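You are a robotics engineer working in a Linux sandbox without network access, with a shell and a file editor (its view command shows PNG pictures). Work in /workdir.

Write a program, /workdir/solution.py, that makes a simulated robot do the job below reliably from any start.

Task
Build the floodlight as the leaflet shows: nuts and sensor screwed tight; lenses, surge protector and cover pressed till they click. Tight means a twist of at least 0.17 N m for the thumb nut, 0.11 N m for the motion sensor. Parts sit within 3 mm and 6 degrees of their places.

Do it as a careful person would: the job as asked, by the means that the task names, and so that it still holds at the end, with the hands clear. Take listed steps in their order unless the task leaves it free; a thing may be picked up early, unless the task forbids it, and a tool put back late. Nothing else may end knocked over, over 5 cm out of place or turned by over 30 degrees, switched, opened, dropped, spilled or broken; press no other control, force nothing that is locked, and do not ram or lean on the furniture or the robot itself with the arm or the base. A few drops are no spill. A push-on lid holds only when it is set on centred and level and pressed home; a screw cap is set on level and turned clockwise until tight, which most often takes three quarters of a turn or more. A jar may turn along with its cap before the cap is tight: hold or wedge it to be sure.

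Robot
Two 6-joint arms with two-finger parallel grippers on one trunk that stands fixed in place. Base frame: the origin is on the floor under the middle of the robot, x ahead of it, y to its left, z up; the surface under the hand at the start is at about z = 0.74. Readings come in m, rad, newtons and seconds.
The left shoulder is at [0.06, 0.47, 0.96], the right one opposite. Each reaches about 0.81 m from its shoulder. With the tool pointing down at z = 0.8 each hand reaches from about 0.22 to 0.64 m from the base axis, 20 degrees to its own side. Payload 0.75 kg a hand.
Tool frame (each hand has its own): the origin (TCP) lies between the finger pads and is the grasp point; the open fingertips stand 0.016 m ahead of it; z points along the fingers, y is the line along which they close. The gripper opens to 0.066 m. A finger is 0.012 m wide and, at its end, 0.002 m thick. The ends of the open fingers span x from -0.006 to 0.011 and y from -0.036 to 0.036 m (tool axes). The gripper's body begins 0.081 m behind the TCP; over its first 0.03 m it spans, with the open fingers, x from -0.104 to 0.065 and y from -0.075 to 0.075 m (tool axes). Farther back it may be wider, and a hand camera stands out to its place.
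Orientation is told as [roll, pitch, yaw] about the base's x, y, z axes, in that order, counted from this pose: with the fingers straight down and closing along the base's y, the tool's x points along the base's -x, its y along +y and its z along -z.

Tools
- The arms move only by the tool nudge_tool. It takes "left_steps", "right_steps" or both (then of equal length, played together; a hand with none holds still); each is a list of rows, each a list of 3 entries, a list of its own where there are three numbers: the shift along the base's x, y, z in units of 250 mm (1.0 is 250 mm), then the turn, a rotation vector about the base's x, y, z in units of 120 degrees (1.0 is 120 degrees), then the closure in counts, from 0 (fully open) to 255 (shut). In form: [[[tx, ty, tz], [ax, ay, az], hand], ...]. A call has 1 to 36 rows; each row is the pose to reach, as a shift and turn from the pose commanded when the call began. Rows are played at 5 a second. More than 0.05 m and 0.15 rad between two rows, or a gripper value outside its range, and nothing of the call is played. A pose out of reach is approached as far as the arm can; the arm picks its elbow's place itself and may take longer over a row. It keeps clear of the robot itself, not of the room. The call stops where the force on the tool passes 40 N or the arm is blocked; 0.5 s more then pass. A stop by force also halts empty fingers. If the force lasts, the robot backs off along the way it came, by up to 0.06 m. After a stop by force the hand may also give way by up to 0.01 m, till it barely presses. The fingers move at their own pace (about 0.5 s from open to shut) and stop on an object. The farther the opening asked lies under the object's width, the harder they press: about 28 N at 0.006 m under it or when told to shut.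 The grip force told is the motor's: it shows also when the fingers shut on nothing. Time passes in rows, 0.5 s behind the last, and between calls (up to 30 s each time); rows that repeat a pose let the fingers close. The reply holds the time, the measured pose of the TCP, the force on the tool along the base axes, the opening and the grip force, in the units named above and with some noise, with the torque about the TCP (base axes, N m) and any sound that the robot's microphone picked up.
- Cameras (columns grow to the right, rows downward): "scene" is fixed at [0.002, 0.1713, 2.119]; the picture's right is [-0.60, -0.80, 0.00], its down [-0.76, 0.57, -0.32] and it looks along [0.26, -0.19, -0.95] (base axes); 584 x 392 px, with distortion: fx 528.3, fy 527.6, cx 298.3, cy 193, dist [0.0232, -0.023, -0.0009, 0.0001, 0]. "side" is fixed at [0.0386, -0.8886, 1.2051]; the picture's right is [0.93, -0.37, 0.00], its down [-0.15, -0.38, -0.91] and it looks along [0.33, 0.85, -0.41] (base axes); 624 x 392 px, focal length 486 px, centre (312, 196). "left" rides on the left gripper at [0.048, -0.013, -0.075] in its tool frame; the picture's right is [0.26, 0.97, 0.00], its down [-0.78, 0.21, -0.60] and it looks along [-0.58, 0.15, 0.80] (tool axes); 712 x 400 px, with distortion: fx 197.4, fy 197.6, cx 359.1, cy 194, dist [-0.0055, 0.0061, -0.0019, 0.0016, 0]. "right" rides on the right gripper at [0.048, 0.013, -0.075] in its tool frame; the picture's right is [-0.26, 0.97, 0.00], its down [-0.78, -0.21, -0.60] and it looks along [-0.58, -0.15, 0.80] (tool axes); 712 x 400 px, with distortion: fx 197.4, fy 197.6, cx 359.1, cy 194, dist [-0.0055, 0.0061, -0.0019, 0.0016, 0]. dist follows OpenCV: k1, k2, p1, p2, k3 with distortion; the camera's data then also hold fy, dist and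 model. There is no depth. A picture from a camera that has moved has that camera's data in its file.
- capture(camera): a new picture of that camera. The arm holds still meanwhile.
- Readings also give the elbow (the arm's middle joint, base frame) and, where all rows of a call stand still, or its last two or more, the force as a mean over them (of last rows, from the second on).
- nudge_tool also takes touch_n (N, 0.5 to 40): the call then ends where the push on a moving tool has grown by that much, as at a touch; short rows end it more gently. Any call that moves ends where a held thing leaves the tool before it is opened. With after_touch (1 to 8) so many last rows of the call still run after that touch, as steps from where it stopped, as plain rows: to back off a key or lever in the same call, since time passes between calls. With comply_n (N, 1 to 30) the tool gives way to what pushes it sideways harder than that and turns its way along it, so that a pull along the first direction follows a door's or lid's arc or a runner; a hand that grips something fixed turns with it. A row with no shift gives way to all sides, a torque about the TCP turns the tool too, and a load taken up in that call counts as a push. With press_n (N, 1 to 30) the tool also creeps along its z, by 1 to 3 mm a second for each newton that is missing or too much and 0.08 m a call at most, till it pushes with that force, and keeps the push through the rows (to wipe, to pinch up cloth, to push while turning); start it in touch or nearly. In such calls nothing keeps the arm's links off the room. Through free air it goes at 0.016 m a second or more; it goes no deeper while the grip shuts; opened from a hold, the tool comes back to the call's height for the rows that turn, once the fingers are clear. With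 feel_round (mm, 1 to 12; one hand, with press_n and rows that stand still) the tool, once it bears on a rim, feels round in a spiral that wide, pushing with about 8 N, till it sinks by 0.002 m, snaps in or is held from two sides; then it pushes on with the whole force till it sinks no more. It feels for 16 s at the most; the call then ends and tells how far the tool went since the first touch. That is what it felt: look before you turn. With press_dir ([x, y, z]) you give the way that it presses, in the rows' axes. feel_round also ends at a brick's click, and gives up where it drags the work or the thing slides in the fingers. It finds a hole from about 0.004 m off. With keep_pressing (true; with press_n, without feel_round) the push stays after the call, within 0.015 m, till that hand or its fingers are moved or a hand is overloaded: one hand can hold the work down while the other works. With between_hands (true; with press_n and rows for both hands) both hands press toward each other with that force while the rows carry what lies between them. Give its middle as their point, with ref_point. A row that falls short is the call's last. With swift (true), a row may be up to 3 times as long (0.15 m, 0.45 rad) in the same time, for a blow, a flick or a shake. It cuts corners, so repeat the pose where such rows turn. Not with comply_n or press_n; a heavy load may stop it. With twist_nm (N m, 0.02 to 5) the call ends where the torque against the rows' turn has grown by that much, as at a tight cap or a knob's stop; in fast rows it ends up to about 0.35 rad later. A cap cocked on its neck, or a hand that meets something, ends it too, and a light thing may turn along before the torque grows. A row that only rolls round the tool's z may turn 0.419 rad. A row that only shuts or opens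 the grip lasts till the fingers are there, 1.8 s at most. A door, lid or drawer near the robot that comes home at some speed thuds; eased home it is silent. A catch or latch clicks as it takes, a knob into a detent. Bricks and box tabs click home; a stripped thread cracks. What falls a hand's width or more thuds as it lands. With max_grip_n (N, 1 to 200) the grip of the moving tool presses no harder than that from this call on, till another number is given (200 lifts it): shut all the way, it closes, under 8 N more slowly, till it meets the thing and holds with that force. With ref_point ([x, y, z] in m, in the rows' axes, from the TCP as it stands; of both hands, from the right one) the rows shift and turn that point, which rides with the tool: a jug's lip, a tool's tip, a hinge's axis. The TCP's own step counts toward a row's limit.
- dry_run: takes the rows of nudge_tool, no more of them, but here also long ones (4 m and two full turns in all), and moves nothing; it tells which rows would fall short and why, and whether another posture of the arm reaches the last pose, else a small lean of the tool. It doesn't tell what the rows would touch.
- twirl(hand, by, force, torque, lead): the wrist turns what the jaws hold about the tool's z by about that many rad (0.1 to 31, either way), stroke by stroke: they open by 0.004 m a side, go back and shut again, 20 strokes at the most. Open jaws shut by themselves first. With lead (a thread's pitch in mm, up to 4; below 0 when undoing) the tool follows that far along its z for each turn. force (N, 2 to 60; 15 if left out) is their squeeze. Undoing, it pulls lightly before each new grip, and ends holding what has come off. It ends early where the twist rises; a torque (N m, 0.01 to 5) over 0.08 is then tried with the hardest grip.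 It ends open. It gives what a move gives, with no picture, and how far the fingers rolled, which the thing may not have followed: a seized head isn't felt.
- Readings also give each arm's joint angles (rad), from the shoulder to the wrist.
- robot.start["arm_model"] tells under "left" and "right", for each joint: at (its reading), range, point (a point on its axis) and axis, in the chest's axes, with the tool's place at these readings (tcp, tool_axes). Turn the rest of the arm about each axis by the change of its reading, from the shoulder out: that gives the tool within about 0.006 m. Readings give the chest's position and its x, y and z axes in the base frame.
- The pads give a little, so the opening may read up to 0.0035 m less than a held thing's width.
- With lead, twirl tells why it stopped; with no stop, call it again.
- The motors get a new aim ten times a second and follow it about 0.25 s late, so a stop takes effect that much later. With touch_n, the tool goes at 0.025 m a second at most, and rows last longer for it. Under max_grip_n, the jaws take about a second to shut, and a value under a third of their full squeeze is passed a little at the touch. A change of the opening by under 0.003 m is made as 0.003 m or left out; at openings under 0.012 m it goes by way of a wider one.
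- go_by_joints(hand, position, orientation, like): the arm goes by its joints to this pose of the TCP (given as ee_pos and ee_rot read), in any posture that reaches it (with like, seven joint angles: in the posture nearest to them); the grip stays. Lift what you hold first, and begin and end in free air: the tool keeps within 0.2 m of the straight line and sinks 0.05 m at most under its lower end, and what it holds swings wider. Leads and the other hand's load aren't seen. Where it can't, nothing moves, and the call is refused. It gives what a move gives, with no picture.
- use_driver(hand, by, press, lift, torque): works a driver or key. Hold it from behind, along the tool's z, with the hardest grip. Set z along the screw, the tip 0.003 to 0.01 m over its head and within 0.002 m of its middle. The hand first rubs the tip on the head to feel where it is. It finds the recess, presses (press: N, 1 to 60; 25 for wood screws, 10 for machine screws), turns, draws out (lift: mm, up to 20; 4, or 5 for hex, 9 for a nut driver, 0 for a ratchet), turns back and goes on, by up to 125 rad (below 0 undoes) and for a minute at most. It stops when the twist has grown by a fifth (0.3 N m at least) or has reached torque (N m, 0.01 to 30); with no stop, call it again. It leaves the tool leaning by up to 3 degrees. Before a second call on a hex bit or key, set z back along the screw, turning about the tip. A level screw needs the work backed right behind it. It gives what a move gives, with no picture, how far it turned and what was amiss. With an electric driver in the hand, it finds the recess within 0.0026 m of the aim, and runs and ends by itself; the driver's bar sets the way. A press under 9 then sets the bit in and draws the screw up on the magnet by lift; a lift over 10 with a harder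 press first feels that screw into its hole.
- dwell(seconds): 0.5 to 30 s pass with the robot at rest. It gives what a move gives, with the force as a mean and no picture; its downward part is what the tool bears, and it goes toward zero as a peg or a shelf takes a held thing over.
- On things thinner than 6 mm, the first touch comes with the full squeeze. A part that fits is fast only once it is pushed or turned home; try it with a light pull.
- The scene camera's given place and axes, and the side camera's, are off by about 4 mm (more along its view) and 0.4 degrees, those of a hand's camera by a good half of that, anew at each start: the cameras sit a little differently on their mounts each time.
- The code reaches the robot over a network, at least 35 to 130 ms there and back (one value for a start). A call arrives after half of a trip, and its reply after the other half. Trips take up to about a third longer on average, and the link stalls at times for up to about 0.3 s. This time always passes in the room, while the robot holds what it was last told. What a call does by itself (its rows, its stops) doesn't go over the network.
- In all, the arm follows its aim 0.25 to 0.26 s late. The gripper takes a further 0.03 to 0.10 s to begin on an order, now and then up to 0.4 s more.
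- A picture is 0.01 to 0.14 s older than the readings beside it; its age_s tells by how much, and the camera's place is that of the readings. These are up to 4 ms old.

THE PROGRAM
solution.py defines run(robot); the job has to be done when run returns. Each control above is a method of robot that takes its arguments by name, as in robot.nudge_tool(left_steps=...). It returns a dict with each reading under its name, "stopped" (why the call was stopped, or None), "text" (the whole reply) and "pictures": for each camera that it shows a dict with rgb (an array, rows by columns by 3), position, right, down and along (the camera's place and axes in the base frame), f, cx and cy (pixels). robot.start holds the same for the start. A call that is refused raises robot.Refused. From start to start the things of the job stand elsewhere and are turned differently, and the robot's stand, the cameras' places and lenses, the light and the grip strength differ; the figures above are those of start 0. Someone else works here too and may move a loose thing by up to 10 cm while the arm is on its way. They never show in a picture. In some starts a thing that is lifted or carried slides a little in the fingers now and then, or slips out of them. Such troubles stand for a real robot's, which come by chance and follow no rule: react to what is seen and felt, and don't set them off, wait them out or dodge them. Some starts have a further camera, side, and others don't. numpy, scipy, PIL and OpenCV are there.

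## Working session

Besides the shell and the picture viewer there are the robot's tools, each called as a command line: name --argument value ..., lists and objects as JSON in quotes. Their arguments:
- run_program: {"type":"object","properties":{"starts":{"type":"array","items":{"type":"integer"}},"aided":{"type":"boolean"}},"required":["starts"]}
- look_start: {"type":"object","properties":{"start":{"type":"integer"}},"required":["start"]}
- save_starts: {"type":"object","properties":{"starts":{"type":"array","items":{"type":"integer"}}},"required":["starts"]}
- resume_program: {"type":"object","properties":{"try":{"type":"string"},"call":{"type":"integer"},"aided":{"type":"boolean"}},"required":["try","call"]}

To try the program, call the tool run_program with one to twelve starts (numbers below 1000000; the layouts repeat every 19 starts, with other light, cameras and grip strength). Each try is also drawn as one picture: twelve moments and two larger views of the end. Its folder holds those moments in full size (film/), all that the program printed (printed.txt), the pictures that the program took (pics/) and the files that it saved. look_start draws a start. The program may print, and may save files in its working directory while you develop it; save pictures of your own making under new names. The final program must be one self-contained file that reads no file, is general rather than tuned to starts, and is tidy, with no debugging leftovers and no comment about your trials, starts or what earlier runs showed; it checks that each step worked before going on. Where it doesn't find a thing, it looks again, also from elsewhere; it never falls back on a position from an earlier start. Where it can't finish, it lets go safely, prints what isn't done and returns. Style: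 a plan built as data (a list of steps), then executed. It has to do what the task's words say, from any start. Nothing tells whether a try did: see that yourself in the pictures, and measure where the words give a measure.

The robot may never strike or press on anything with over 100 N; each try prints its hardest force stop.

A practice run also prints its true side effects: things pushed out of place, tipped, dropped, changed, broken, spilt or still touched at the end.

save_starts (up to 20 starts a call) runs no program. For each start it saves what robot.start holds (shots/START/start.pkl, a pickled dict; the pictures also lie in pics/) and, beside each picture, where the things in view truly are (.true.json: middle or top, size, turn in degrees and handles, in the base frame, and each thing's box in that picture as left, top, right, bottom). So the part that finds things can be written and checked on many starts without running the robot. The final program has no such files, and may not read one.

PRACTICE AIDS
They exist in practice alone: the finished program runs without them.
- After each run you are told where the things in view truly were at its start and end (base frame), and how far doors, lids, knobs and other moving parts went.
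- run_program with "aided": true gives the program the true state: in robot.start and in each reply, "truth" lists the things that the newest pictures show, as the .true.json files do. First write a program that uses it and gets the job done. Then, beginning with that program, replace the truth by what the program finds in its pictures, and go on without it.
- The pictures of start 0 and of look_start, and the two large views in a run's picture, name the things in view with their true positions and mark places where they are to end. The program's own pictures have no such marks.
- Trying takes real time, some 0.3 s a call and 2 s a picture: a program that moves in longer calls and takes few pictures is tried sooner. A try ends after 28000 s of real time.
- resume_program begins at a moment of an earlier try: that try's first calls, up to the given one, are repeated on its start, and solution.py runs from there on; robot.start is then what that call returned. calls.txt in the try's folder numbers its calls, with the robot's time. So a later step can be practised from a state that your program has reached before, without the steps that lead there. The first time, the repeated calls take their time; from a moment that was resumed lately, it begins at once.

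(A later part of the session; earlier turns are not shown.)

run_program --starts '[0,1,2,3,4,5,6,7,8,9,10,11]' --aided true

```text
start 0: the program ran to its end; ended at 990 s after 726 calls; force stops 0; side effects: none; picture: runs/024_start0/film.png
truly, at the start (base frame, m): diode board middle [0.392, 0.252, 0.757], turned 0.0 degrees; lens plate middle [0.392, 0.328, 0.759], turned 0.0 degrees; lamp driver middle [0.348, -0.447, 0.751], turned 45.0 degrees; thumb nut middle [0.241, 0.001, 0.746], turned -111.0 degrees; thumb nut middle [0.553, 0.067, 0.746], turned -136.0 degrees; frosted lens middle [0.288, 0.159, 0.749], turned 27.0 degrees; frosted lens middle [0.382, -0.37, 0.749], turned 159.0 degrees; frosted lens middle [0.253, -0.408, 0.749], turned 67.0 degrees; frosted lens middle [0.257, -0.066, 0.749], turned 4.0 degrees; frosted lens middle [0.431, -0.465, 0.749], turned -112.0 degrees; surge protector middle [0.591, -0.383, 0.752], turned -111.0 degrees; gear cover middle [0.347, -0.283, 0.755], turned 158.0 degrees; motion sensor middle [0.638, -0.2, 0.755], turned 79.0 degrees; floodlight body middle [0.422, -0.001, 0.766], turned -90.0 degrees; leaflet middle [0.712, 0.074, 0.873], turned -91.0 degrees
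truly, at the end (base frame, m): diode board middle [0.384, -0.011, 0.774], turned -90.0 degrees; lens plate middle [0.382, -0.009, 0.779], turned -90.0 degrees; lamp driver middle [0.348, -0.447, 0.751], turned 45.0 degrees; thumb nut middle [0.383, -0.098, 0.788], turned 107.0 degrees; thumb nut middle [0.383, 0.078, 0.788], turned -157.0 degrees; frosted lens middle [0.288, 0.159, 0.749], turned 27.0 degrees; frosted lens middle [0.382, -0.01, 0.787], turned -148.0 degrees; frosted lens middle [0.382, -0.039, 0.785], turned 143.0 degrees; frosted lens middle [0.253, -0.073, 0.749], turned 1.0 degrees; frosted lens middle [0.382, -0.069, 0.785], turned -23.0 degrees; surge protector middle [0.591, -0.383, 0.752], turned -111.0 degrees; gear cover middle [0.347, -0.283, 0.755], turned 158.0 degrees; motion sensor middle [0.638, -0.2, 0.755], turned 79.0 degrees
Trouble: the lens hasn't clicked
Trouble: the lens isn't where it was seen
Trouble: the lens doesn't go in
Trouble: the lens doesn't go in
Trouble: the lens isn't seen in the fingers
Trouble: the lens isn't seen in the fingers
Trouble: the lens isn't seen in the fingers
Trouble: the lens isn't seen in the fingers
Not done: lens, lens, lens, surge protector, lamp driver, gear cover, motion sensor
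calls 726 clock 989.5

start 1: the program ran to its end; ended at 1001 s after 705 calls; force stops 0; side effects: none; picture: runs/024_start1/film.png
truly, at the start (base frame, m): diode board middle [0.392, 0.352, 0.757], turned 0.0 degrees; lens plate middle [0.392, 0.428, 0.759], turned 0.0 degrees; lamp driver middle [0.456, -0.37, 0.751], turned 161.0 degrees; thumb nut middle [0.571, 0.079, 0.746], turned -22.0 degrees; thumb nut middle [0.26, 0.1, 0.746], turned 97.0 degrees; frosted lens middle [0.343, -0.116, 0.749], turned -175.0 degrees; frosted lens middle [0.383, -0.274, 0.749], turned -174.0 degrees; frosted lens middle [0.292, -0.111, 0.749], turned 100.0 degrees; frosted lens middle [0.263, 0.047, 0.749], turned -90.0 degrees; frosted lens middle [0.614, -0.136, 0.749], turned 103.0 degrees; surge protector middle [0.383, -0.381, 0.752], turned -43.0 degrees; gear cover middle [0.476, -0.184, 0.755], turned -113.0 degrees; motion sensor middle [0.234, -0.08, 0.755], turned 114.0 degrees; floodlight body middle [0.422, 0.099, 0.766], turned -90.0 degrees
truly, at the end (base frame, m): diode board middle [0.38, 0.093, 0.774], turned -91.0 degrees; lens plate middle [0.38, 0.094, 0.779], turned -91.0 degrees; lamp driver middle [0.456, 0.16, 0.774], turned -91.0 degrees; thumb nut middle [0.378, 0.005, 0.788], turned -71.0 degrees; thumb nut middle [0.382, 0.181, 0.788], turned 75.0 degrees; frosted lens middle [0.38, 0.094, 0.785], turned -132.0 degrees; frosted lens middle [0.379, 0.034, 0.785], turned -115.0 degrees; frosted lens middle [0.381, 0.124, 0.785], turned 86.0 degrees; frosted lens middle [0.381, 0.154, 0.785], turned -136.0 degrees; frosted lens middle [0.38, 0.064, 0.785], turned 163.0 degrees; surge protector middle [0.455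, 0.097, 0.775], turned 89.0 degrees; gear cover middle [0.456, 0.14, 0.778], turned -91.0 degrees; motion sensor middle [0.454, 0.019, 0.786], turned -136.0 degrees
The floodlight is built.
calls 705 clock 1001.3

start 2: the program ran to its end; ended at 214 s after 144 calls; force stops 4, the hardest at 50 N; side effects: none; picture: runs/024_start2/film.png
truly, at the start (base frame, m): diode board middle [0.395, 0.357, 0.757], turned 0.0 degrees; lens plate middle [0.392, 0.428, 0.759], turned 0.0 degrees; lamp driver middle [0.435, -0.123, 0.751], turned -19.0 degrees; thumb nut middle [0.274, -0.043, 0.746], turned -2.0 degrees; thumb nut middle [0.225, -0.084, 0.746], turned -168.0 degrees; frosted lens middle [0.524, -0.135, 0.749], turned 159.0 degrees; frosted lens middle [0.266, 0.074, 0.749], turned -7.0 degrees; frosted lens middle [0.239, 0.133, 0.749], turned -146.0 degrees; frosted lens middle [0.274, -0.153, 0.749], turned -96.0 degrees; frosted lens middle [0.407, -0.189, 0.749], turned -26.0 degrees; surge protector middle [0.383, -0.298, 0.752], turned 173.0 degrees; gear cover middle [0.608, -0.235, 0.755], turned -95.0 degrees; motion sensor middle [0.35, -0.174, 0.755], turned -38.0 degrees; floodlight body middle [0.422, 0.099, 0.766], turned -90.0 degrees; leaflet middle [0.703, 0.143, 0.873], turned -95.0 degrees
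truly, at the end (base frame, m): diode board middle [0.397, 0.273, 0.741], turned 0.0 degrees; lens plate middle [0.392, 0.428, 0.759], turned 0.0 degrees; lamp driver middle [0.435, -0.123, 0.751], turned -19.0 degrees; thumb nut middle [0.274, -0.043, 0.746], turned -2.0 degrees; thumb nut middle [0.225, -0.084, 0.746], turned -168.0 degrees; frosted lens middle [0.524, -0.135, 0.749], turned 159.0 degrees; frosted lens middle [0.266, 0.074, 0.749], turned -7.0 degrees; frosted lens middle [0.239, 0.133, 0.749], turned -146.0 degrees; frosted lens middle [0.274, -0.153, 0.749], turned -96.0 degrees; frosted lens middle [0.407, -0.189, 0.749], turned -26.0 degrees; surge protector middle [0.383, -0.298, 0.752], turned 173.0 degrees; gear cover middle [0.608, -0.235, 0.755], turned -95.0 degrees; motion sensor middle [0.35, -0.174, 0.755], turned -38.0 degrees
Trouble: the left arm has stopped in row 7 (left hand): the held thing left the tool; the commanded pose is now the measured one
Trouble: the diode board isn't in the fingers
Trouble: the diode board isn't in the fingers
Trouble: the diode board isn't in the fingers
Trouble: the diode board isn't in the fingers
Trouble: the diode board isn't in the fingers
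Trouble: the diode board isn't in the fingers
Trouble: the diode board isn't in the fingers
Not done: diode board, lens plate, thumb nut, thumb nut, lens, lens, lens, lens, lens, surge protector, lamp driver, gear cover, motion sensor
calls 144 clock 214.4

start 3: the program ran to its end; ended at 858 s after 584 calls; force stops 0; side effects: none; picture: runs/024_start3/film.png
truly, at the start (base frame, m): diode board middle [0.392, 0.252, 0.757], turned 0.0 degrees; lens plate middle [0.392, 0.328, 0.759], turned 0.0 degrees; lamp driver middle [0.423, -0.269, 0.751], turned -42.0 degrees; thumb nut middle [0.254, 0.113, 0.746], turned -46.0 degrees; thumb nut middle [0.237, 0.004, 0.746], turned 136.0 degrees; frosted lens middle [0.309, 0.085, 0.749], turned 141.0 degrees; frosted lens middle [0.29, 0.024, 0.749], turned -33.0 degrees; frosted lens middle [0.244, -0.069, 0.749], turned -103.0 degrees; frosted lens middle [0.303, -0.239, 0.749], turned 100.0 degrees; frosted lens middle [0.313, -0.427, 0.749], turned -40.0 degrees; surge protector middle [0.298, -0.366, 0.752], turned 135.0 degrees; gear cover middle [0.602, -0.333, 0.755], turned 70.0 degrees; motion sensor middle [0.619, -0.183, 0.755], turned 61.0 degrees; floodlight body middle [0.422, -0.001, 0.766], turned -90.0 degrees
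truly, at the end (base frame, m): diode board middle [0.383, -0.01, 0.774], turned -90.0 degrees; lens plate middle [0.383, -0.01, 0.779], turned -90.0 degrees; lamp driver middle [0.457, 0.058, 0.774], turned 90.0 degrees; thumb nut middle [0.383, 0.078, 0.788], turned -78.0 degrees; thumb nut middle [0.383, -0.098, 0.788], turned -4.0 degrees; frosted lens middle [0.382, 0.05, 0.785], turned 112.0 degrees; frosted lens middle [0.382, 0.02, 0.785], turned -48.0 degrees; frosted lens middle [0.383, -0.01, 0.785], turned -162.0 degrees; frosted lens middle [0.383, -0.04, 0.785], turned 146.0 degrees; frosted lens middle [0.383, -0.07, 0.785], turned 35.0 degrees; surge protector middle [0.458, -0.004, 0.775], turned -90.0 degrees; gear cover middle [0.458, 0.039, 0.778], turned 90.0 degrees; motion sensor middle [0.458, -0.082, 0.786], turned 82.0 degrees
The floodlight is built.
calls 584 clock 858.3

start 4: the program ran to its end; ended at 445 s after 277 calls; force stops 0; side effects: none; picture: runs/024_start4/film.png
truly, at the start (base frame, m): diode board middle [0.392, 0.352, 0.757], turned 0.0 degrees; lens plate middle [0.389, 0.415, 0.759], turned 0.0 degrees; lamp driver middle [0.34, -0.334, 0.751], turned 167.0 degrees; thumb nut middle [0.268, 0.205, 0.746], turned -18.0 degrees; thumb nut middle [0.463, 0.297, 0.746], turned 33.0 degrees; frosted lens middle [0.565, 0.114, 0.749], turned 130.0 degrees; frosted lens middle [0.285, -0.033, 0.749], turned 59.0 degrees; frosted lens middle [0.272, -0.375, 0.749], turned 100.0 degrees; frosted lens middle [0.277, 0.104, 0.749], turned 61.0 degrees; frosted lens middle [0.226, 0.111, 0.749], turned -19.0 degrees; surge protector middle [0.228, -0.029, 0.752], turned -15.0 degrees; gear cover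 middle [0.43, -0.177, 0.755], turned -87.0 degrees; motion sensor middle [0.414, -0.323, 0.755], turned -106.0 degrees; floodlight body middle [0.422, 0.099, 0.766], turned -90.0 degrees; leaflet middle [0.735, 0.144, 0.873], turned -87.0 degrees
truly, at the end (base frame, m): diode board middle [0.383, 0.073, 0.774], turned -88.0 degrees; lens plate middle [0.383, 0.072, 0.779], turned -88.0 degrees; lamp driver middle [0.34, -0.334, 0.751], turned 167.0 degrees; thumb nut middle [0.411, -0.037, 0.772], turned -139.0 degrees; thumb nut middle [0.386, -0.015, 0.788], turned -11.0 degrees; frosted lens middle [0.565, 0.114, 0.749], turned 130.0 degrees; frosted lens middle [0.285, -0.033, 0.749], turned 59.0 degrees; frosted lens middle [0.272, -0.375, 0.749], turned 100.0 degrees; frosted lens middle [0.277, 0.104, 0.749], turned 61.0 degrees; frosted lens middle [0.226, 0.111, 0.749], turned -19.0 degrees; surge protector middle [0.228, -0.029, 0.752], turned -15.0 degrees; gear cover middle [0.43, -0.177, 0.755], turned -87.0 degrees; motion sensor middle [0.414, -0.323, 0.755], turned -106.0 degrees
Trouble: the thumb nut isn't in the fingers
Trouble: the thumb nut isn't where it was seen
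Trouble: the thumb nut isn't where it was seen
Trouble: the thumb nut isn't where it was seen
Trouble: the thumb nut isn't where it was seen
Trouble: the thumb nut isn't where it was seen
Trouble: the thumb nut isn't where it was seen
Trouble: the thumb nut isn't where it was seen
Trouble: the thumb nut isn't where it was seen
Trouble: the thumb nut isn't where it was seen
Not done: thumb nut, lens, lens, lens, lens, lens, surge protector, lamp driver, gear cover, motion sensor
calls 277 clock 444.8

start 5: the program ran to its end; ended at 492 s after 346 calls; force stops 0; side effects: none; picture: runs/024_start5/film.png
truly, at the start (base frame, m): diode board middle [0.392, 0.302, 0.757], turned 0.0 degrees; lens plate middle [0.392, 0.378, 0.759], turned 0.0 degrees; lamp driver middle [0.433, -0.215, 0.751], turned 5.0 degrees; thumb nut middle [0.254, 0.284, 0.746], turned -168.0 degrees; thumb nut middle [0.297, -0.192, 0.746], turned 12.0 degrees; frosted lens middle [0.292, -0.012, 0.749], turned 48.0 degrees; frosted lens middle [0.348, -0.231, 0.749], turned -67.0 degrees; frosted lens middle [0.241, -0.092, 0.749], turned 168.0 degrees; frosted lens middle [0.519, -0.25, 0.749], turned -64.0 degrees; frosted lens middle [0.419, -0.13, 0.749], turned 0.0 degrees; surge protector middle [0.506, -0.307, 0.752], turned 105.0 degrees; gear cover middle [0.392, -0.346, 0.755], turned -77.0 degrees; motion sensor middle [0.262, -0.329, 0.755], turned -133.0 degrees; floodlight body middle [0.422, 0.049, 0.766], turned -90.0 degrees; leaflet middle [0.689, 0.148, 0.873], turned -102.0 degrees
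truly, at the end (base frame, m): diode board middle [0.378, 0.015, 0.774], turned -89.0 degrees; lens plate middle [0.377, 0.017, 0.779], turned -89.0 degrees; lamp driver middle [0.433, -0.215, 0.751], turned 5.0 degrees; thumb nut middle [0.38, -0.072, 0.789], turned 24.0 degrees; thumb nut middle [0.88, -0.382, 0.753], turned -28.0 degrees; frosted lens middle [0.292, -0.012, 0.749], turned 48.0 degrees; frosted lens middle [0.348, -0.231, 0.749], turned -67.0 degrees; frosted lens middle [0.241, -0.092, 0.749], turned 168.0 degrees; frosted lens middle [0.519, -0.25, 0.749], turned -64.0 degrees; frosted lens middle [0.419, -0.13, 0.749], turned 1.0 degrees; surge protector middle [0.506, -0.307, 0.752], turned 105.0 degrees; gear cover middle [0.392, -0.346, 0.755], turned -77.0 degrees; motion sensor middle [0.262, -0.329, 0.755], turned -133.0 degrees
Trouble: the right arm has stopped in row 5 (right hand): the held thing left the tool; the commanded pose is now the measured one
Trouble: the thumb nut isn't in the fingers
Trouble: the thumb nut isn't where it was seen
Trouble: the body isn't seen
Trouble: the body isn't seen
Trouble: the body isn't seen
Trouble: the body isn't seen
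Trouble: the body isn't seen
Not done: thumb nut, thumb nut, lens, lens, lens, lens, lens, surge protector, lamp driver, gear cover, motion sensor
calls 346 clock 491.5

start 6: the program ran to its end; ended at 809 s after 530 calls; force stops 0; side effects: none; picture: runs/024_start6/film.png
truly, at the start (base frame, m): diode board middle [0.342, 0.152, 0.757], turned 0.0 degrees; lens plate middle [0.342, 0.228, 0.759], turned 0.0 degrees; lamp driver middle [0.379, -0.382, 0.751], turned 125.0 degrees; thumb nut middle [0.248, -0.259, 0.746], turned -7.0 degrees; thumb nut middle [0.227, -0.049, 0.746], turned 172.0 degrees; frosted lens middle [0.516, -0.166, 0.749], turned 149.0 degrees; frosted lens middle [0.447, 0.094, 0.749], turned 156.0 degrees; frosted lens middle [0.209, -0.311, 0.749], turned 98.0 degrees; frosted lens middle [0.205, -0.252, 0.749], turned -175.0 degrees; frosted lens middle [0.485, -0.216, 0.749], turned -97.0 degrees; surge protector middle [0.311, -0.289, 0.752], turned 40.0 degrees; gear cover middle [0.533, -0.348, 0.755], turned -121.0 degrees; motion sensor middle [0.231, -0.43, 0.755], turned 132.0 degrees; floodlight body middle [0.372, -0.101, 0.766], turned -90.0 degrees; leaflet middle [0.666, -0.054, 0.873], turned -88.0 degrees
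truly, at the end (base frame, m): diode board middle [0.329, -0.113, 0.774], turned 91.0 degrees; lens plate middle [0.329, -0.113, 0.779], turned -89.0 degrees; lamp driver middle [0.379, -0.382, 0.751], turned 125.0 degrees; thumb nut middle [0.33, -0.201, 0.788], turned 19.0 degrees; thumb nut middle [0.328, -0.025, 0.788], turned -31.0 degrees; frosted lens middle [0.329, -0.113, 0.785], turned -180.0 degrees; frosted lens middle [0.328, -0.083, 0.785], turned 126.0 degrees; frosted lens middle [0.329, -0.173, 0.785], turned 172.0 degrees; frosted lens middle [0.205, -0.252, 0.749], turned -175.0 degrees; frosted lens middle [0.329, -0.143, 0.785], turned -37.0 degrees; surge protector middle [0.311, -0.289, 0.752], turned 40.0 degrees; gear cover middle [0.533, -0.348, 0.755], turned -121.0 degrees; motion sensor middle [0.231, -0.43, 0.755], turned 132.0 degrees; open polybag middle [0.363, 0.86, 0.779]
Trouble: the lens isn't where it was seen
Trouble: the lens isn't where it was seen
Trouble: the lens isn't where it was seen
Trouble: the lens isn't where it was seen
Trouble: the lens isn't where it was seen
Trouble: the lens isn't where it was seen
Trouble: the lens isn't where it was seen
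Trouble: the lens isn't where it was seen
Trouble: no lens is found
Trouble: no lens is found
Trouble: the lens isn't where it was seen
Trouble: no lens is found
Trouble: the lens isn't where it was seen
Trouble: no lens is found
Not done: lens, surge protector, lamp driver, gear cover, motion sensor
calls 530 clock 809.5

start 7: the program ran to its end; ended at 877 s after 622 calls; force stops 0; side effects: none; picture: runs/024_start7/film.png
truly, at the start (base frame, m): diode board middle [0.392, 0.252, 0.757], turned 0.0 degrees; lens plate middle [0.39, 0.315, 0.759], turned 3.0 degrees; lamp driver middle [0.397, -0.234, 0.751], turned -64.0 degrees; thumb nut middle [0.279, 0.127, 0.746], turned 25.0 degrees; thumb nut middle [0.254, -0.07, 0.746], turned -15.0 degrees; frosted lens middle [0.273, -0.2, 0.749], turned 50.0 degrees; frosted lens middle [0.519, -0.224, 0.749], turned 79.0 degrees; frosted lens middle [0.263, -0.371, 0.749], turned -162.0 degrees; frosted lens middle [0.244, -0.145, 0.749], turned 88.0 degrees; frosted lens middle [0.244, 0.059, 0.749], turned 62.0 degrees; surge protector middle [0.4, -0.394, 0.752], turned 6.0 degrees; gear cover middle [0.495, -0.327, 0.755], turned -75.0 degrees; motion sensor middle [0.467, -0.223, 0.755], turned -23.0 degrees; floodlight body middle [0.422, -0.001, 0.766], turned -90.0 degrees; leaflet middle [0.714, -0.131, 0.873], turned -81.0 degrees
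truly, at the end (base frame, m): diode board middle [0.384, -0.011, 0.774], turned -91.0 degrees; lens plate middle [0.383, -0.01, 0.779], turned -91.0 degrees; lamp driver middle [0.459, 0.056, 0.774], turned -91.0 degrees; thumb nut middle [0.385, 0.077, 0.788], turned 21.0 degrees; thumb nut middle [0.382, -0.099, 0.788], turned -34.0 degrees; frosted lens middle [0.383, -0.01, 0.785], turned 79.0 degrees; frosted lens middle [0.382, -0.04, 0.785], turned 139.0 degrees; frosted lens middle [0.382, -0.07, 0.785], turned -103.0 degrees; frosted lens middle [0.383, 0.02, 0.785], turned 27.0 degrees; frosted lens middle [0.383, 0.05, 0.785], turned 121.0 degrees; surge protector middle [0.459, -0.006, 0.775], turned 89.0 degrees; gear cover middle [0.459, 0.037, 0.778], turned -91.0 degrees; motion sensor middle [0.458, -0.084, 0.786], turned -7.0 degrees
Trouble: the gear cover isn't where it was seen
The floodlight is built.
calls 622 clock 876.9

start 8: the program ran to its end; ended at 953 s after 660 calls; force stops 0; side effects: none; picture: runs/024_start8/film.png
truly, at the start (base frame, m): diode board middle [0.392, 0.252, 0.757], turned 0.0 degrees; lens plate middle [0.392, 0.328, 0.759], turned 0.0 degrees; lamp driver middle [0.36, -0.233, 0.751], turned 165.0 degrees; thumb nut middle [0.567, 0.104, 0.746], turned -121.0 degrees; thumb nut middle [0.227, 0.09, 0.746], turned 98.0 degrees; frosted lens middle [0.262, 0.197, 0.749], turned 115.0 degrees; frosted lens middle [0.323, 0.194, 0.749], turned -81.0 degrees; frosted lens middle [0.532, -0.006, 0.749], turned -134.0 degrees; frosted lens middle [0.377, -0.455, 0.749], turned -96.0 degrees; frosted lens middle [0.494, -0.207, 0.749], turned -109.0 degrees; surge protector middle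 [0.241, -0.359, 0.752], turned -65.0 degrees; gear cover middle [0.491, -0.358, 0.755], turned 164.0 degrees; motion sensor middle [0.339, -0.388, 0.755], turned 73.0 degrees; floodlight body middle [0.422, -0.001, 0.766], turned -90.0 degrees; leaflet middle [0.737, -0.024, 0.873], turned -84.0 degrees
truly, at the end (base frame, m): diode board middle [0.386, -0.011, 0.774], turned -91.0 degrees; lens plate middle [0.386, -0.011, 0.779], turned -91.0 degrees; lamp driver middle [0.461, 0.059, 0.777], turned -91.0 degrees; thumb nut middle [0.387, 0.078, 0.788], turned -156.0 degrees; thumb nut middle [0.384, -0.098, 0.788], turned -43.0 degrees; frosted lens middle [0.387, 0.049, 0.785], turned 83.0 degrees; frosted lens middle [0.387, 0.019, 0.785], turned -112.0 degrees; frosted lens middle [0.386, -0.011, 0.785], turned 151.0 degrees; frosted lens middle [0.385, -0.071, 0.785], turned -8.0 degrees; frosted lens middle [0.386, -0.041, 0.785], turned -51.0 degrees; surge protector middle [0.461, -0.005, 0.775], turned 179.0 degrees; gear cover middle [0.461, 0.037, 0.779], turned -91.0 degrees; motion sensor middle [0.46, -0.083, 0.786], turned 103.0 degrees; open polybag middle [0.413, 0.96, 0.779]
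Trouble: the left arm has stopped in row 7 (left hand): the held thing left the tool; the commanded pose is now the measured one
Trouble: the lens plate isn't in the fingers
The floodlight is built.
calls 660 clock 953.3

start 9: the program ran to its end; ended at 1033 s after 698 calls; force stops 0; side effects: none; picture: runs/024_start9/film.png
truly, at the start (base frame, m): diode board middle [0.392, 0.352, 0.757], turned 0.0 degrees; lens plate middle [0.392, 0.428, 0.759], turned 0.0 degrees; lamp driver middle [0.3, -0.122, 0.751], turned -45.0 degrees; thumb nut middle [0.237, 0.331, 0.746], turned -44.0 degrees; thumb nut middle [0.549, -0.09, 0.746], turned -89.0 degrees; frosted lens middle [0.248, 0.25, 0.749], turned -136.0 degrees; frosted lens middle [0.265, 0.002, 0.749], turned 116.0 degrees; frosted lens middle [0.437, -0.115, 0.749], turned -105.0 degrees; frosted lens middle [0.378, -0.329, 0.749], turned 88.0 degrees; frosted lens middle [0.549, 0.005, 0.749], turned 133.0 degrees; surge protector middle [0.351, -0.21, 0.752], turned 62.0 degrees; gear cover middle [0.459, -0.21, 0.755], turned -136.0 degrees; motion sensor middle [0.278, -0.28, 0.755], turned -145.0 degrees; floodlight body middle [0.422, 0.099, 0.766], turned -90.0 degrees; leaflet middle [0.711, 0.073, 0.873], turned -81.0 degrees
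truly, at the end (base frame, m): diode board middle [0.383, 0.089, 0.774], turned -91.0 degrees; lens plate middle [0.382, 0.09, 0.779], turned -91.0 degrees; lamp driver middle [0.458, 0.158, 0.774], turned -91.0 degrees; thumb nut middle [0.383, 0.178, 0.788], turned -120.0 degrees; thumb nut middle [0.381, 0.002, 0.788], turned -93.0 degrees; frosted lens middle [0.383, 0.15, 0.785], turned 164.0 degrees; frosted lens middle [0.382, 0.09, 0.785], turned 86.0 degrees; frosted lens middle [0.382, 0.06, 0.785], turned -60.0 degrees; frosted lens middle [0.381, 0.03, 0.785], turned 147.0 degrees; frosted lens middle [0.383, 0.12, 0.785], turned 72.0 degrees; surge protector middle [0.457, 0.096, 0.775], turned 180.0 degrees; gear cover middle [0.458, 0.138, 0.778], turned -90.0 degrees; motion sensor middle [0.457, 0.018, 0.786], turned -130.0 degrees
Trouble: the thumb nut isn't where it was seen
Trouble: the thumb nut isn't in the fingers
Trouble: the thumb nut isn't where it was seen
The floodlight is built.
calls 698 clock 1033.4

start 10: the program ran to its end; ended at 922 s after 614 calls; force stops 0; side effects: none; picture: runs/024_start10/film.png
truly, at the start (base frame, m): diode board middle [0.392, 0.152, 0.757], turned 0.0 degrees; lens plate middle [0.392, 0.228, 0.759], turned 0.0 degrees; lamp driver middle [0.387, -0.337, 0.751], turned -96.0 degrees; thumb nut middle [0.49, 0.095, 0.746], turned 151.0 degrees; thumb nut middle [0.244, 0.033, 0.746], turned -37.0 degrees; frosted lens middle [0.542, -0.094, 0.749], turned -22.0 degrees; frosted lens middle [0.233, -0.07, 0.749], turned 133.0 degrees; frosted lens middle [0.257, -0.145, 0.749], turned -25.0 degrees; frosted lens middle [0.504, -0.294, 0.749], turned 20.0 degrees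; frosted lens middle [0.229, -0.211, 0.749], turned -152.0 degrees; surge protector middle [0.261, -0.491, 0.752], turned 148.0 degrees; gear cover middle [0.475, -0.485, 0.755], turned 111.0 degrees; motion sensor middle [0.511, -0.37, 0.755], turned -165.0 degrees; floodlight body middle [0.422, -0.101, 0.766], turned -90.0 degrees; leaflet middle [0.703, -0.132, 0.873], turned -98.0 degrees
truly, at the end (base frame, m): diode board middle [0.384, -0.109, 0.774], turned -91.0 degrees; lens plate middle [0.383, -0.11, 0.779], turned -91.0 degrees; lamp driver middle [0.458, -0.043, 0.774], turned -91.0 degrees; thumb nut middle [0.384, -0.022, 0.788], turned 112.0 degrees; thumb nut middle [0.382, -0.198, 0.788], turned -173.0 degrees; frosted lens middle [0.383, -0.08, 0.785], turned 52.0 degrees; frosted lens middle [0.383, -0.05, 0.785], turned 146.0 degrees; frosted lens middle [0.383, -0.11, 0.785], turned 33.0 degrees; frosted lens middle [0.382, -0.17, 0.785], turned 95.0 degrees; frosted lens middle [0.382, -0.14, 0.785], turned 127.0 degrees; surge protector middle [0.458, -0.105, 0.775], turned 179.0 degrees; gear cover middle [0.458, -0.062, 0.778], turned -90.0 degrees; motion sensor middle [0.457, -0.183, 0.786], turned -143.0 degrees; open polybag middle [0.413, 0.86, 0.779]
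Trouble: the diode board isn't in the fingers
Trouble: the lens isn't where it was seen
The floodlight is built.
calls 614 clock 922.1

start 11: the program ran to its end; ended at 993 s after 693 calls; force stops 0; side effects: none; picture: runs/024_start11/film.png
truly, at the start (base frame, m): diode board middle [0.392, 0.352, 0.757], turned 0.0 degrees; lens plate middle [0.392, 0.428, 0.759], turned 0.0 degrees; lamp driver middle [0.412, -0.141, 0.751], turned -142.0 degrees; thumb nut middle [0.271, 0.046, 0.746], turned -122.0 degrees; thumb nut middle [0.283, 0.196, 0.746], turned 54.0 degrees; frosted lens middle [0.336, -0.133, 0.749], turned 12.0 degrees; frosted lens middle [0.251, -0.101, 0.749], turned 152.0 degrees; frosted lens middle [0.567, 0.021, 0.749], turned -70.0 degrees; frosted lens middle [0.232, -0.044, 0.749], turned -82.0 degrees; frosted lens middle [0.302, -0.071, 0.749], turned -170.0 degrees; surge protector middle [0.427, -0.226, 0.752], turned 105.0 degrees; gear cover middle [0.529, -0.261, 0.755], turned 4.0 degrees; motion sensor middle [0.335, -0.361, 0.755], turned -139.0 degrees; floodlight body middle [0.422, 0.099, 0.766], turned -90.0 degrees
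truly, at the end (base frame, m): diode board middle [0.376, 0.088, 0.774], turned -89.0 degrees; lens plate middle [0.375, 0.088, 0.779], turned -89.0 degrees; lamp driver middle [0.449, 0.157, 0.774], turned -89.0 degrees; thumb nut middle [0.377, 0.0, 0.788], turned -141.0 degrees; thumb nut middle [0.374, 0.176, 0.788], turned 28.0 degrees; frosted lens middle [0.376, 0.028, 0.785], turned 58.0 degrees; frosted lens middle [0.375, 0.058, 0.785], turned 123.0 degrees; frosted lens middle [0.374, 0.148, 0.785], turned -144.0 degrees; frosted lens middle [0.375, 0.118, 0.785], turned 8.0 degrees; frosted lens middle [0.375, 0.088, 0.785], turned 176.0 degrees; surge protector middle [0.451, 0.095, 0.775], turned -179.0 degrees; gear cover middle [0.45, 0.137, 0.778], turned 91.0 degrees; motion sensor middle [0.452, 0.017, 0.786], turned -74.0 degrees
Trouble: the gear cover isn't where it was seen
The floodlight is built.
calls 693 clock 993.0
```

```bash
cd /workdir; ./lg 024_start0 6 7 " mv " | cut -c1-170 | head -120
```

```text
 328 507.5 STEP 6 lens
 330 512.4 fit body 0.58 [-0.1 0.7 -0. 0. -0. -0.1]
 330 512.4 SURVEY 7 of 7 [] body [418.7 -1.6 0. ] []
 330 512.4 PICK lens [380. -356. 740.] right lean 0.00 yaw 30.00 cost 0.09
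 332 517.8 fit lens/0 0.89 [6.2 0.4 -0.1 0. -0. -0. ]
 332 517.8 found [383.4 -361.2 739.9] true [-1.4 -8.8 0.1 0. 159. ]
 334 519.3 fit lens/0 0.96 [0.1 0.3 -0.6 0. -0. -0. ]
 334 519.3 found [383.7 -361.1 739.4] true [-1.7 -8.9 0.6 0. 159. ]
 336 521.6 st [-1.6 -0.4 0.1 0.2] e [-2 4 7 12 8 -18] F [-4 -1 6]
 337 522.5 st [1.1 -0.7 0. -0.6] e [-2 9 7 1 2 3] F [1 -1 2]
 338 523.3 st [2. -0.1 -0.1 -0.2] e [-2 10 6 -2 -6 7] F [5 2 1]
 339 524.2 st [1. 0.4 0. 0.4] e [-1 9 7 0 -9 -2] F [2 1 -3]
 340 525.0 st [-0.5 0.6 -0. 0.1] e [-2 9 7 9 -6 -11] F [2 0 -2]
 341 526.4 open (0,) 22.40 28.20
 343 529.7 fit body 0.78 [-0.2 -0. -0.9 -0.2 -0.6 -0.3]
 343 529.7 fit lens/0 0.57 [-0.3 0.3 -0.4 -0. -0. 0. ]
 343 529.7 held [-0.7 0.3 25.4] part [-39.4 -3. 61.4 -0.7 0.3 0.3] true [0.9 -7.5 1.6 1. -142. ]
 345 531.7 fit body 0.76 [-0.1 0.2 -0.6 -0.2 -0.6 0. ]
 345 531.7 fit lens/0 0.64 [-0.1 0.1 -0.1 0. 0. 0. ]
 345 531.7 held [-0.8 0.4 25.6] part [-36.2 -1.2 51.9 -0.4 -0.4 0.2] true [1.7 -8.5 1.1 1. -142. ]
 346 533.3 st [0.1 -1.5 -2.5 -0.4] e [-4 9 0 -3 7 2] F [1 1 4] z 44.6 true [0.8 -7.4 1.4 1. -142. ]
 347 534.1 st [-1.3 -0.8 -2.9 -0.1] e [-3 11 1 -2 11 3] F [-4 -5 3] z 44.2 true [1.2 -8. 0.8 1. -142. ]
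 348 535.0 st [-0.1 1.1 -3.2 -0.1] e [-3 12 1 2 5 2] F [4 5 3] z 43.8 true [2. -8. 1.2 0. -142. ]
 349 535.9 st [-0.1 1.2 -3.5 0.1] e [-3 13 1 4 1 -1] F [4 5 2] z 43.5 true [2. -8. 1.5 0. -142. ]
 350 536.9 st [-0.8 0.2 -4.2 0.2] e [-3 39 5 6 -6 -4] F [10 13 -5] z 42.8 true [1.6 -8.1 1.2 1. -142. ]
 351 537.7 st [-0.8 0.2 -3.7 0.2] e [-3 40 4 9 -9 -7] F [10 17 -6] z 43.3 true [1.6 -8.1 0.7 1. -142. ]
 352 538.6 st [-0.2 -2.1 -3.3 0.1] e [-3 40 3 3 -2 -6] F [8 10 -6] z 43.7 true [1.1 -7.7 1.3 1. -142. ]
 353 540.0 st 1 [-0.4 -2.5 -0.7 -0.1] e [-3 -1 10 1 -3 -4] F [-3 -6 8] z 40.4 true [1.2 -7.4 0.6 1. -142. ]
 354 540.9 st 1 [-0.2 -2.2 5.2 -0.1] e [-3 -5 9 0 2 -3] F [-2 -3 10] z 40.3 true [1. -7.6 0.7 2. -142. ]
 355 541.9 st 1 [-0.1 -1.9 5.1 -0.1] e [-3 -7 10 1 0 -4] F [-1 -4 10] z 40.1 true [1. -7.9 0.9 2. -142. ]
 356 542.7 st 4 [-0.1 -0.5 3.8 -0.1] e [-2 -5 -4 1 2 -2] F [-6 -10 9] z 38.8 true [0.9 -8.4 -0.8 9. -144. ]
 357 543.6 st 1 [0. -0.3 3.5 -0.2] e [-2 -3 -1 1 6 0] F [-9 -12 11] z 38.5 true [1.9 -8.5 -0.5 10. -144. ]
 358 544.4 st 4 [0.1 -0.1 3.2 -0.2] e [-2 -8 -7 1 7 0] F [-1 0 13] z 38.2 true [1.8 -8.7 -1.2 12. -144. ]
 359 545.6 st 12 [0. 0.7 -0.9 -0. ] e [-1 -19 -15 0 -2 1] F [9 13 17] z 37.3 true [1.7 -8.5 -2.3 16. -145. ]
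 360 546.9 st 18 [-0.1 0. -0.2 -0. ] e [-1 -35 -18 0 -7 1] F [-1 -3 24] z 37.1 true [1.7 -8.6 -2.1 16. -145. ]
 361 548.1 st 24 [-0.1 0. -0.3 0.1] e [-1 -46 -23 0 -11 -1] F [5 8 28] z 36.8 true [1.8 -8.6 -1.8 16. -145. ]
 362 550.1 st 0 [-1. -1.4 1. 0.1] e [0 12 2 0 3 -2] F [-8 -10 1] z 37.8 true [1.9 -8. -2.8 16. -145. ]
 363 551.7 open (30.4,) 30.50 0.10
 365 555.2 open (0,) 0.00 19.40
 367 557.7 st [-0.3 -1.6 -1.4 -0.1] e [-3 8 10 -2 0 3] F [-11 -17 2]
 368 558.5 st [-0.2 -1.3 -1.3 0.2] e [-3 12 9 -2 6 -3] F [-7 -10 2]
 369 559.5 st [0.8 1.9 -0.7 0.2] e [-3 12 6 -1 -1 -5] F [0 0 2]
 370 560.4 st [-0.3 0.4 -0.2 0.1] e [-3 14 1 2 7 -7] F [-11 -18 1]
 371 561.6 st 3 [0.3 1.1 4.1 -0.3] e [-3 -10 -1 3 6 -3] F [2 0 16]
 372 562.8 st 12 [-0.1 -0.1 -0.1 0. ] e [-3 -21 -12 3 0 -2] F [-7 -9 18]
 373 564.1 st 18 [-0.1 0.2 -0.1 -0. ] e [-2 -33 -19 0 -1 0] F [5 7 25]
 374 565.3 st 24 [0. 0. -0.2 -0. ] e [-2 -46 -26 0 -1 0] F [4 6 32]
 375 567.1 st 0 [0. -0.1 0.6 0. ] e [-1 13 -2 -2 6 1] F [4 6 6]
 376 568.6 open (8.0,) 8.10 0.10
 378 571.9 open (66.1,) 65.80 0.10
 378 571.9 TROUBLE the lens hasn't clicked
 378 571.9 PICK lens [381. -1. 775.] right lean 0.00 yaw 89.77 cost 1.80
 380 572.9 fit lens/0 0.71 [-0.8 -0.9 0.5 0. -0. -0. ]
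 380 572.9 found [380.3 -2. 775.5] true [1.7 -7. -3.5 24. -146. ]
 382 574.7 fit lens/0 0.49 [-0.4 -0.7 1. 0.1 -0. 0. ]
 382 574.7 TROUBLE the lens isn't where it was seen
 384 579.6 fit body 0.57 [0.2 0.5 -0. 0. -0. 0.1]
 384 579.6 SURVEY 6 of 7 [] body [418.5 -1.4 -0.2] []
 384 579.6 PICK lens [258. -58. 740.] right lean 0.00 yaw 30.00 cost 0.77
 386 586.0 fit lens/0 0.86 [0.5 -2.2 -0.1 0. -0. -0. ]
 386 586.0 found [256.3 -59.5 739.9] true [0.7 -6.5 0.1 0. 4. ]
 388 587.6 fit lens/0 0.92 [-0.2 0.1 -0.5 0. -0. -0. ]
 388 587.6 found [256.3 -59.3 739.5] true [0.7 -6.7 0.5 0. 4. ]
 390 590.0 st [-0.2 0.5 -0.7 0. ] e [0 5 1 -1 -1 -1] F [-2 -2 2]
 391 591.4 open (0,) 22.40 27.90
 393 594.6 fit body 0.79 [-0. -0.4 -0.9 -0.2 -0.6 0. ]
 393 594.6 fit lens/0 0.62 [-0.3 0.4 -0.6 -0. -0. 0. ]
 393 594.6 held [-1. 0.3 23.6] part [-37.5 -2.6 62. -0.4 0.2 -0.2] true [1.1 -4.7 -30. 24. -146. ]
 395 596.8 fit body 0.77 [0.2 0.5 -1. -0.2 -0.6 -0. ]
 395 596.8 fit lens/0 0.75 [-0.1 0.1 -0.2 0. -0. -0. ]
 395 596.8 held [-1.2 0.4 23.8] part [-36.7 -1.4 55.8 -0.5 -0.4 -0.2] true [0. -6.4 -23.8 25. -146. ]
 396 598.6 st [1.5 -0. 9.1 -0. ] e [-5 -10 -7 -1 23 -1] F [-3 -4 18] z 55.7 true [-0.8 -7.8 -23.7 25. -146. ]
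 397 599.4 st [2.2 1.4 9. 0.4] e [-6 -9 -7 -3 21 -8] F [0 -2 16] z 55.7 true [0.5 -8.2 0.3 3. 63. ]
 398 600.2 st [2.4 2.3 8.9 -0. ] e [-7 -10 -6 -2 15 -6] F [1 -1 17] z 55.5 true [1.3 -8.1 0.5 3. 63. ]
 399 601.0 st [2.6 3.2 8.9 -0.3] e [-6 -9 -6 -6 8 0] F [3 2 16] z 55.6 true [1.1 -8.1 0.4 3. 63. ]
 400 601.9 st [2.5 3.5 8.9 -0. ] e [-6 -8 -8 -4 4 -2] F [0 0 15] z 55.6 true [1.1 -8.4 0.4 3. 63. ]
 401 602.7 st [2.4 3.8 8.9 -0.2] e [-7 -10 -7 -3 -4 1] F [1 -1 13] z 55.6 true [1.3 -8.6 0.4 3. 62. ]
 402 603.5 st [2.2 3.7 8.9 -0.2] e [-6 -8 -9 -3 -7 4] F [2 1 12] z 55.6 true [1.5 -8.6 0.4 3. 62. ]
 403 604.4 st 1 [1.7 3. 15.3 -0.2] e [-7 -15 -8 -1 -11 5] F [1 1 14] z 55.9 true [1. -7.9 0.1 3. 62. ]
 404 605.2 st 1 [1.2 2.6 21.4 -0.2] e [-6 -6 -10 -2 -12 7] F [1 1 10] z 56.1 true [1.5 -8.5 -0.1 4. 63. ]
 405 606.0 st 1 [0.7 2.5 21.2 -0.1] e [-6 -5 -11 0 -9 4] F [3 4 10] z 55.9 true [1. -8.3 0.1 4. 63. ]
 406 606.9 st 4 [0.4 2.2 21.1 -0. ] e [-5 -12 -15 -3 -7 4] F [1 3 14] z 55.8 true [1.3 -8. 0.2 4. 63. ]
 408 608.5 fit body 0.75 [-0.1 -0. -0.7 -0.2 -0.6 -0. ]
 408 608.5 fit lens/0 0.66 [-0. 0.6 -0.3 -0.1 0. 0. ]
 408 608.5 held [-1.7 0.4 24. ] part [-36.2 3.6 55.7 0.4 -0.9 0.2] true [0.7 -8.3 0.3 4. 63. ]
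 409 610.6 st [1.5 4. 8.4 -0.3] e [2 -8 7 3 -4 3] F [-1 -1 11] z 55.4 true [1.3 -8.8 0.6 4. 62. ]
 410 611.5 st [1.5 4.1 8.3 -0.3] e [2 -6 1 6 -3 6] F [-1 -2 10] z 55.3 true [1.3 -8.9 0.7 4. 62. ]
 411 612.3 st [1.4 4. 8.4 0.3] e [3 -6 -6 6 -1 0] F [-8 -10 9] z 55.3 true [1.4 -8.8 0.7 5. 63. ]
 412 613.2 st [1.5 3.8 8.3 0.1] e [4 -8 -8 6 -3 2] F [1 3 12] z 55.2 true [1.4 -8.7 0.8 5. 63. ]
 413 614.0 st [1.1 3. 8.5 0.1] e [5 -10 -8 6 -4 1] F [-6 -8 11] z 55.5 true [0.8 -7.9 0.5 5. 63. ]
 414 614.8 st [1. 2.9 8.4 0.1] e [5 -10 -8 8 -7 -2] F [2 5 11] z 55.4 true [0.8 -8.8 0.6 5. 63. ]
 415 615.7 st [0.8 2.5 8.5 0. ] e [5 -9 -9 10 -5 -2] F [-6 -8 10] z 55.5 true [1.1 -8.4 0.5 5. 63. ]
 416 616.5 st 1 [0.8 2.4 14.4 0. ] e [5 -13 -10 12 -4 -3] F [8 14 16] z 55.4 true [1.1 -8.3 0.6 5. 63. ]
 417 617.4 st 1 [0.7 2.3 20.2 0. ] e [5 -6 -9 12 -11 -2] F [6 9 11] z 55.2 true [1.2 -8.2 0.8 5. 63. ]
 418 618.2 st 1 [0.7 2.3 20.2 0. ] e [5 -6 -8 12 -11 -3] F [5 9 12] z 55.2 true [1.2 -8.1 0.8 5. 63. ]
 419 619.0 st 4 [0.4 1.8 20.3 -0. ] e [6 -14 -9 9 -12 1] F [2 5 12] z 55.2 true [1.5 -8.7 0.8 6. 62. ]
 421 620.5 fit body 0.75 [-0.1 -0. -0.7 -0.2 -0.6 0. ]
 421 620.5 fit lens/0 0.60 [0. 0. -0.2 -0.1 0. -0. ]
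 421 620.5 held [-1.7 0.4 24.3] part [-37. 2.1 55.6 -0. -0.9 0.3] true [1.6 -8.7 0.4 4. 63. ]
 422 622.5 st [0.4 1.4 8.4 -0.1] e [0 -10 1 6 5 -6] F [-2 -3 13] z 55.3 true [0.6 -8.2 0.7 4. 63. ]
 423 623.4 st [0.6 1.8 8.4 -0.1] e [1 -10 2 7 4 -5] F [-5 -6 13] z 55.3 true [1.4 -8.6 0.7 4. 62. ]
 424 624.2 st [0.6 1.9 8.4 0.1] e [2 -9 2 4 6 -5] F [-9 -10 13] z 55.3 true [1.3 -8.7 0.7 4. 63. ]
 425 625.1 st [0.7 2.3 8.5 0.1] e [2 -10 2 6 5 -6] F [-8 -10 12] z 55.4 true [1.3 -8.1 0.6 5. 63. ]
 426 625.9 st [0.9 2.6 8.4 -0.1] e [4 -9 1 5 5 -2] F [0 1 14] z 55.3 true [1.1 -8.4 0.7 5. 62. ]
 427 626.8 st [1.2 2.8 8.4 -0.1] e [4 -10 2 6 2 -1] F [0 1 13] z 55.3 true [0.8 -8.6 0.7 5. 62. ]
 428 627.6 st [1.1 2.9 8.2 0. ] e [5 -9 2 4 -1 1] F [-9 -11 10] z 55.1 true [0.8 -8.7 0.9 5. 62. ]
 429 628.4 st 1 [1.2 3. 14.1 0. ] e [5 -12 -1 6 -1 0] F [2 4 15] z 55.0 true [0.7 -8.8 1. 5. 62. ]
 430 629.3 st 1 [1.2 3.1 20.2 0. ] e [6 -6 -2 6 -5 0] F [-2 -2 10] z 55.1 true [0.7 -8.9 0.9 5. 62. ]
 431 630.1 st 1 [1.2 3.1 20.2 0. ] e [6 -6 -2 6 -5 0] F [-1 -1 10] z 55.1 true [0.7 -8.9 0.9 5. 62. ]
 432 630.9 st 4 [1.2 3. 20.1 0.1] e [6 -10 -10 5 -1 0] F [-7 -9 13] z 55.0 true [0.7 -8.8 1. 5. 62. ]
 434 632.4 fit body 0.73 [0.2 -0.1 -0.7 -0.2 -0.6 0. ]
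 434 632.4 fit lens/0 0.60 [0.1 0.2 -0.1 -0.1 0. -0. ]
 434 632.4 held [-1.9 0.3 24.3] part [-36.3 3.3 55.7 0.1 -1.2 0.2] true [0.7 -8.8 0.3 5. 63. ]
 435 634.5 st [0.6 1.7 8. 0.1] e [0 -10 1 4 -1 -5] F [1 3 12] z 54.9 true [1.2 -8.3 1.1 5. 63. ]
 436 635.4 st [0.6 1.7 7.9 -0. ] e [0 -9 1 5 1 -5] F [-6 -9 11] z 54.8 true [1.2 -8.3 1.2 5. 62. ]
 437 636.2 st [0.6 2. 7.9 0. ] e [0 -10 2 8 0 -7] F [-7 -10 10] z 54.8 true [1.2 -8.6 1.2 5. 62. ]
 438 637.0 st [0.8 2.1 7.8 -0.3] e [2 -9 1 4 1 2] F [7 10 14] z 54.8 true [0.9 -8.8 1.2 5. 62. ]
 439 638.0 st [0.9 2.5 8.2 0.1] e [3 -10 1 4 1 0] F [-8 -10 10] z 55.2 true [0.9 -9.2 0.8 5. 63. ]
 440 638.8 st [0.9 2.5 8.2 0.2] e [3 -9 0 6 0 -3] F [-8 -10 9] z 55.2 true [0.9 -9.2 0.8 5. 63. ]
 441 639.6 st [0.8 2.5 8.2 -0.1] e [4 -9 -1 5 0 1] F [-7 -10 11] z 55.2 true [0.9 -9.2 0.8 5. 62. ]
```

```bash
cd /workdir && ./lg 024_start2 0 1 " st " | cut -c1-190 | head -60
```

```text
 26 58.1 STEP 0 diode board
 27 62.4 mv l [297. 600. 1012.] miss [-3.1 -0.1 1.9 0.5 -0.7 0.4] e [-3 2 16 -1 -7 2]
 28 62.4 fit body 0.58 [-0.1 0.1 -0. -0. 0. 0. ]
 28 62.4 SURVEY 13 of 13 [] body [427.6 88. 0.3] []
 28 62.4 PICK diode board [400. 356. 756.] left lean 0.00 yaw -0.00 cost 0.19
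 29 68.2 mv l [373. 357. 865.] miss [-2.5 1.3 -2.9 0.3 0.4 -0.1] e [-1 8 12 -2 -3 0]
 30 68.2 fit board/0 0.99 [1.1 -0.7 0.7 0. -0. 0.6]
 30 68.2 found [399.3 354.9 756.7] true [-4.3 2.1 -0.7 0. 0. ]
 31 70.2 mv l [400. 355. 785.] miss [0.3 -0.1 0.5 -0.1 -0.1 0.1] e [1 3 16 1 -1 1]
 32 70.2 fit board/0 0.99 [0. 0.3 -0.8 0.2 -0. -0. ]
 32 70.2 found [399.5 354.9 755.9] true [-4.5 2.1 0.1 0. 0. ]
 33 71.6 mv l [401. 355. 773.] miss [1. 0.2 1.1 -0. -0.3 0. ] e [-1 1 5 -1 -2 0]
 35 73.8 open (0,) 42.90 33.10
 36 76.1 TEXT nudge_tool stopped in row 7 (left hand): the held thing left the tool; the commanded pose is now the measured one ['stopped in row 7 (left hand): the held thing left the tool; 
 37 76.9 TROUBLE the left arm has stopped in row 7 (left hand): the held thing left the tool; the commanded pose is now the measured one
 37 76.9 TROUBLE the diode board isn't in the fingers
 38 79.8 mv l [298. 599. 1014.] miss [-2.5 -1.2 3.5 0.4 -0.5 -0. ] e [2 5 8 -2 3 0]
 39 79.8 fit body 0.58 [-0.1 0.1 -0. -0. 0. 0. ]
 39 79.8 SURVEY 13 of 13 [] body [427.6 88. 0.3] []
 39 79.8 PICK diode board [396. 296. 756.] left lean 0.00 yaw -5.63 cost 0.26
 40 85.9 mv l [370. 298. 866.] miss [-1. -0.1 -1.6 0.3 0.4 -0.3] e [1 10 2 -1 5 -2]
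 41 85.9 fit board/0 0.95 [2. 1.1 -12. 0.1 0. -2.9]
 41 85.9 found [396.9 293.9 744. ] true [-4.9 2.1 -4. 9. -9. ]
 42 87.9 mv l [400. 293. 773.] miss [2.9 -1.2 0.9 -0.1 -0.1 0.2] e [0 8 5 1 6 1]
 43 87.9 fit board/0 0.89 [-0.5 -0.5 0.4 0.1 0.1 -0. ]
 43 87.9 found [396.5 294.5 744.4] true [-4.5 1.5 -4.4 9. -9. ]
 44 89.3 mv l [399. 293. 762.] miss [2.1 -1.2 1.1 -0.1 -0.2 0. ] e [2 5 -3 -1 3 2]
 52 95.6 TEXT nudge_tool stopped in row 1 (left hand): the force on the tool passed its limit at 40 N (the readings are from after the stop); the commanded pose is now the measured one ['sto
 53 96.4 TEXT go_by_joints None ['stops so far: 1, the hardest at 40 N']
 53 96.4 open (0,) 31.90 0.10
 53 96.4 TROUBLE the diode board isn't in the fingers
 54 97.8 TEXT nudge_tool None ['stops so far: 1, the hardest at 40 N']
 54 97.8 open (39.9,) 39.60 0.10
 55 99.5 TEXT nudge_tool None ['stops so far: 1, the hardest at 40 N']
 55 99.5 mv l [399. 287. 804.] miss [1.7 -0.5 -0.3 -0.2 -0.2 -0. ] e [-3 28 13 2 -5 -3]
 56 102.5 TEXT nudge_tool None ['stops so far: 1, the hardest at 40 N']
 56 102.5 mv l [297. 599. 1013.] miss [-2.9 -1. 2.5 0.2 -0.5 0.2] e [-2 4 12 2 0 0]
 57 102.5 fit body 0.58 [-0.1 0.1 0. -0. 0. 0. ]
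 57 102.5 SURVEY 13 of 13 [] body [427.6 88. 0.3] []
 57 102.5 PICK diode board [400. 280. 756.] left lean 0.00 yaw -5.63 cost 0.31
 58 108.1 TEXT nudge_tool None ['stops so far: 1, the hardest at 40 N']
 58 108.1 mv l [374. 283. 868.] miss [-1.2 0.5 0.3 0.2 0.1 0. ] e [0 2 18 -2 3 3]
 59 108.1 fit board/0 1.00 [1.1 -0.5 -15.3 0. -0. 0.4]
 59 108.1 found [399.4 279. 740.7] true [-4.4 2. -0.7 0. -6. ]
 60 110.2 TEXT nudge_tool None ['stops so far: 1, the hardest at 40 N']
 60 110.2 mv l [399. 279. 770.] miss [-0.5 0.4 1.7 0.1 0.1 -0. ] e [2 0 17 -1 6 0]
 61 110.2 fit board/0 0.98 [-0.2 0.6 -0.6 0.2 -0. 0. ]
 61 110.2 found [400. 279.1 740.1] true [-5. 1.9 -0.1 0. -6. ]
 62 111.5 TEXT nudge_tool None ['stops so far: 1, the hardest at 40 N']
 62 111.5 mv l [400. 279. 762.] miss [0.1 -0.1 1.8 -0. -0. -0.1] e [1 0 16 1 4 -2]
 63 112.2 TEXT nudge_tool None ['stops so far: 1, the hardest at 40 N']
 64 113.0 TEXT nudge_tool None ['stops so far: 1, the hardest at 40 N']
 65 113.8 TEXT nudge_tool None ['stops so far: 1, the hardest at 40 N']
 66 114.5 TEXT nudge_tool None ['stops so far: 1, the hardest at 40 N']
 67 115.3 TEXT nudge_tool None ['stops so far: 1, the hardest at 40 N']
 68 116.1 TEXT nudge_tool None ['stops so far: 1, the hardest at 40 N']
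 69 116.8 TEXT nudge_tool None ['stops so far: 1, the hardest at 40 N']
 70 118.4 TEXT nudge_tool None ['stops so far: 1, the hardest at 40 N']
 70 118.4 open (0,) 0.00 25.50
 70 118.4 TROUBLE the diode board isn't in the fingers
```

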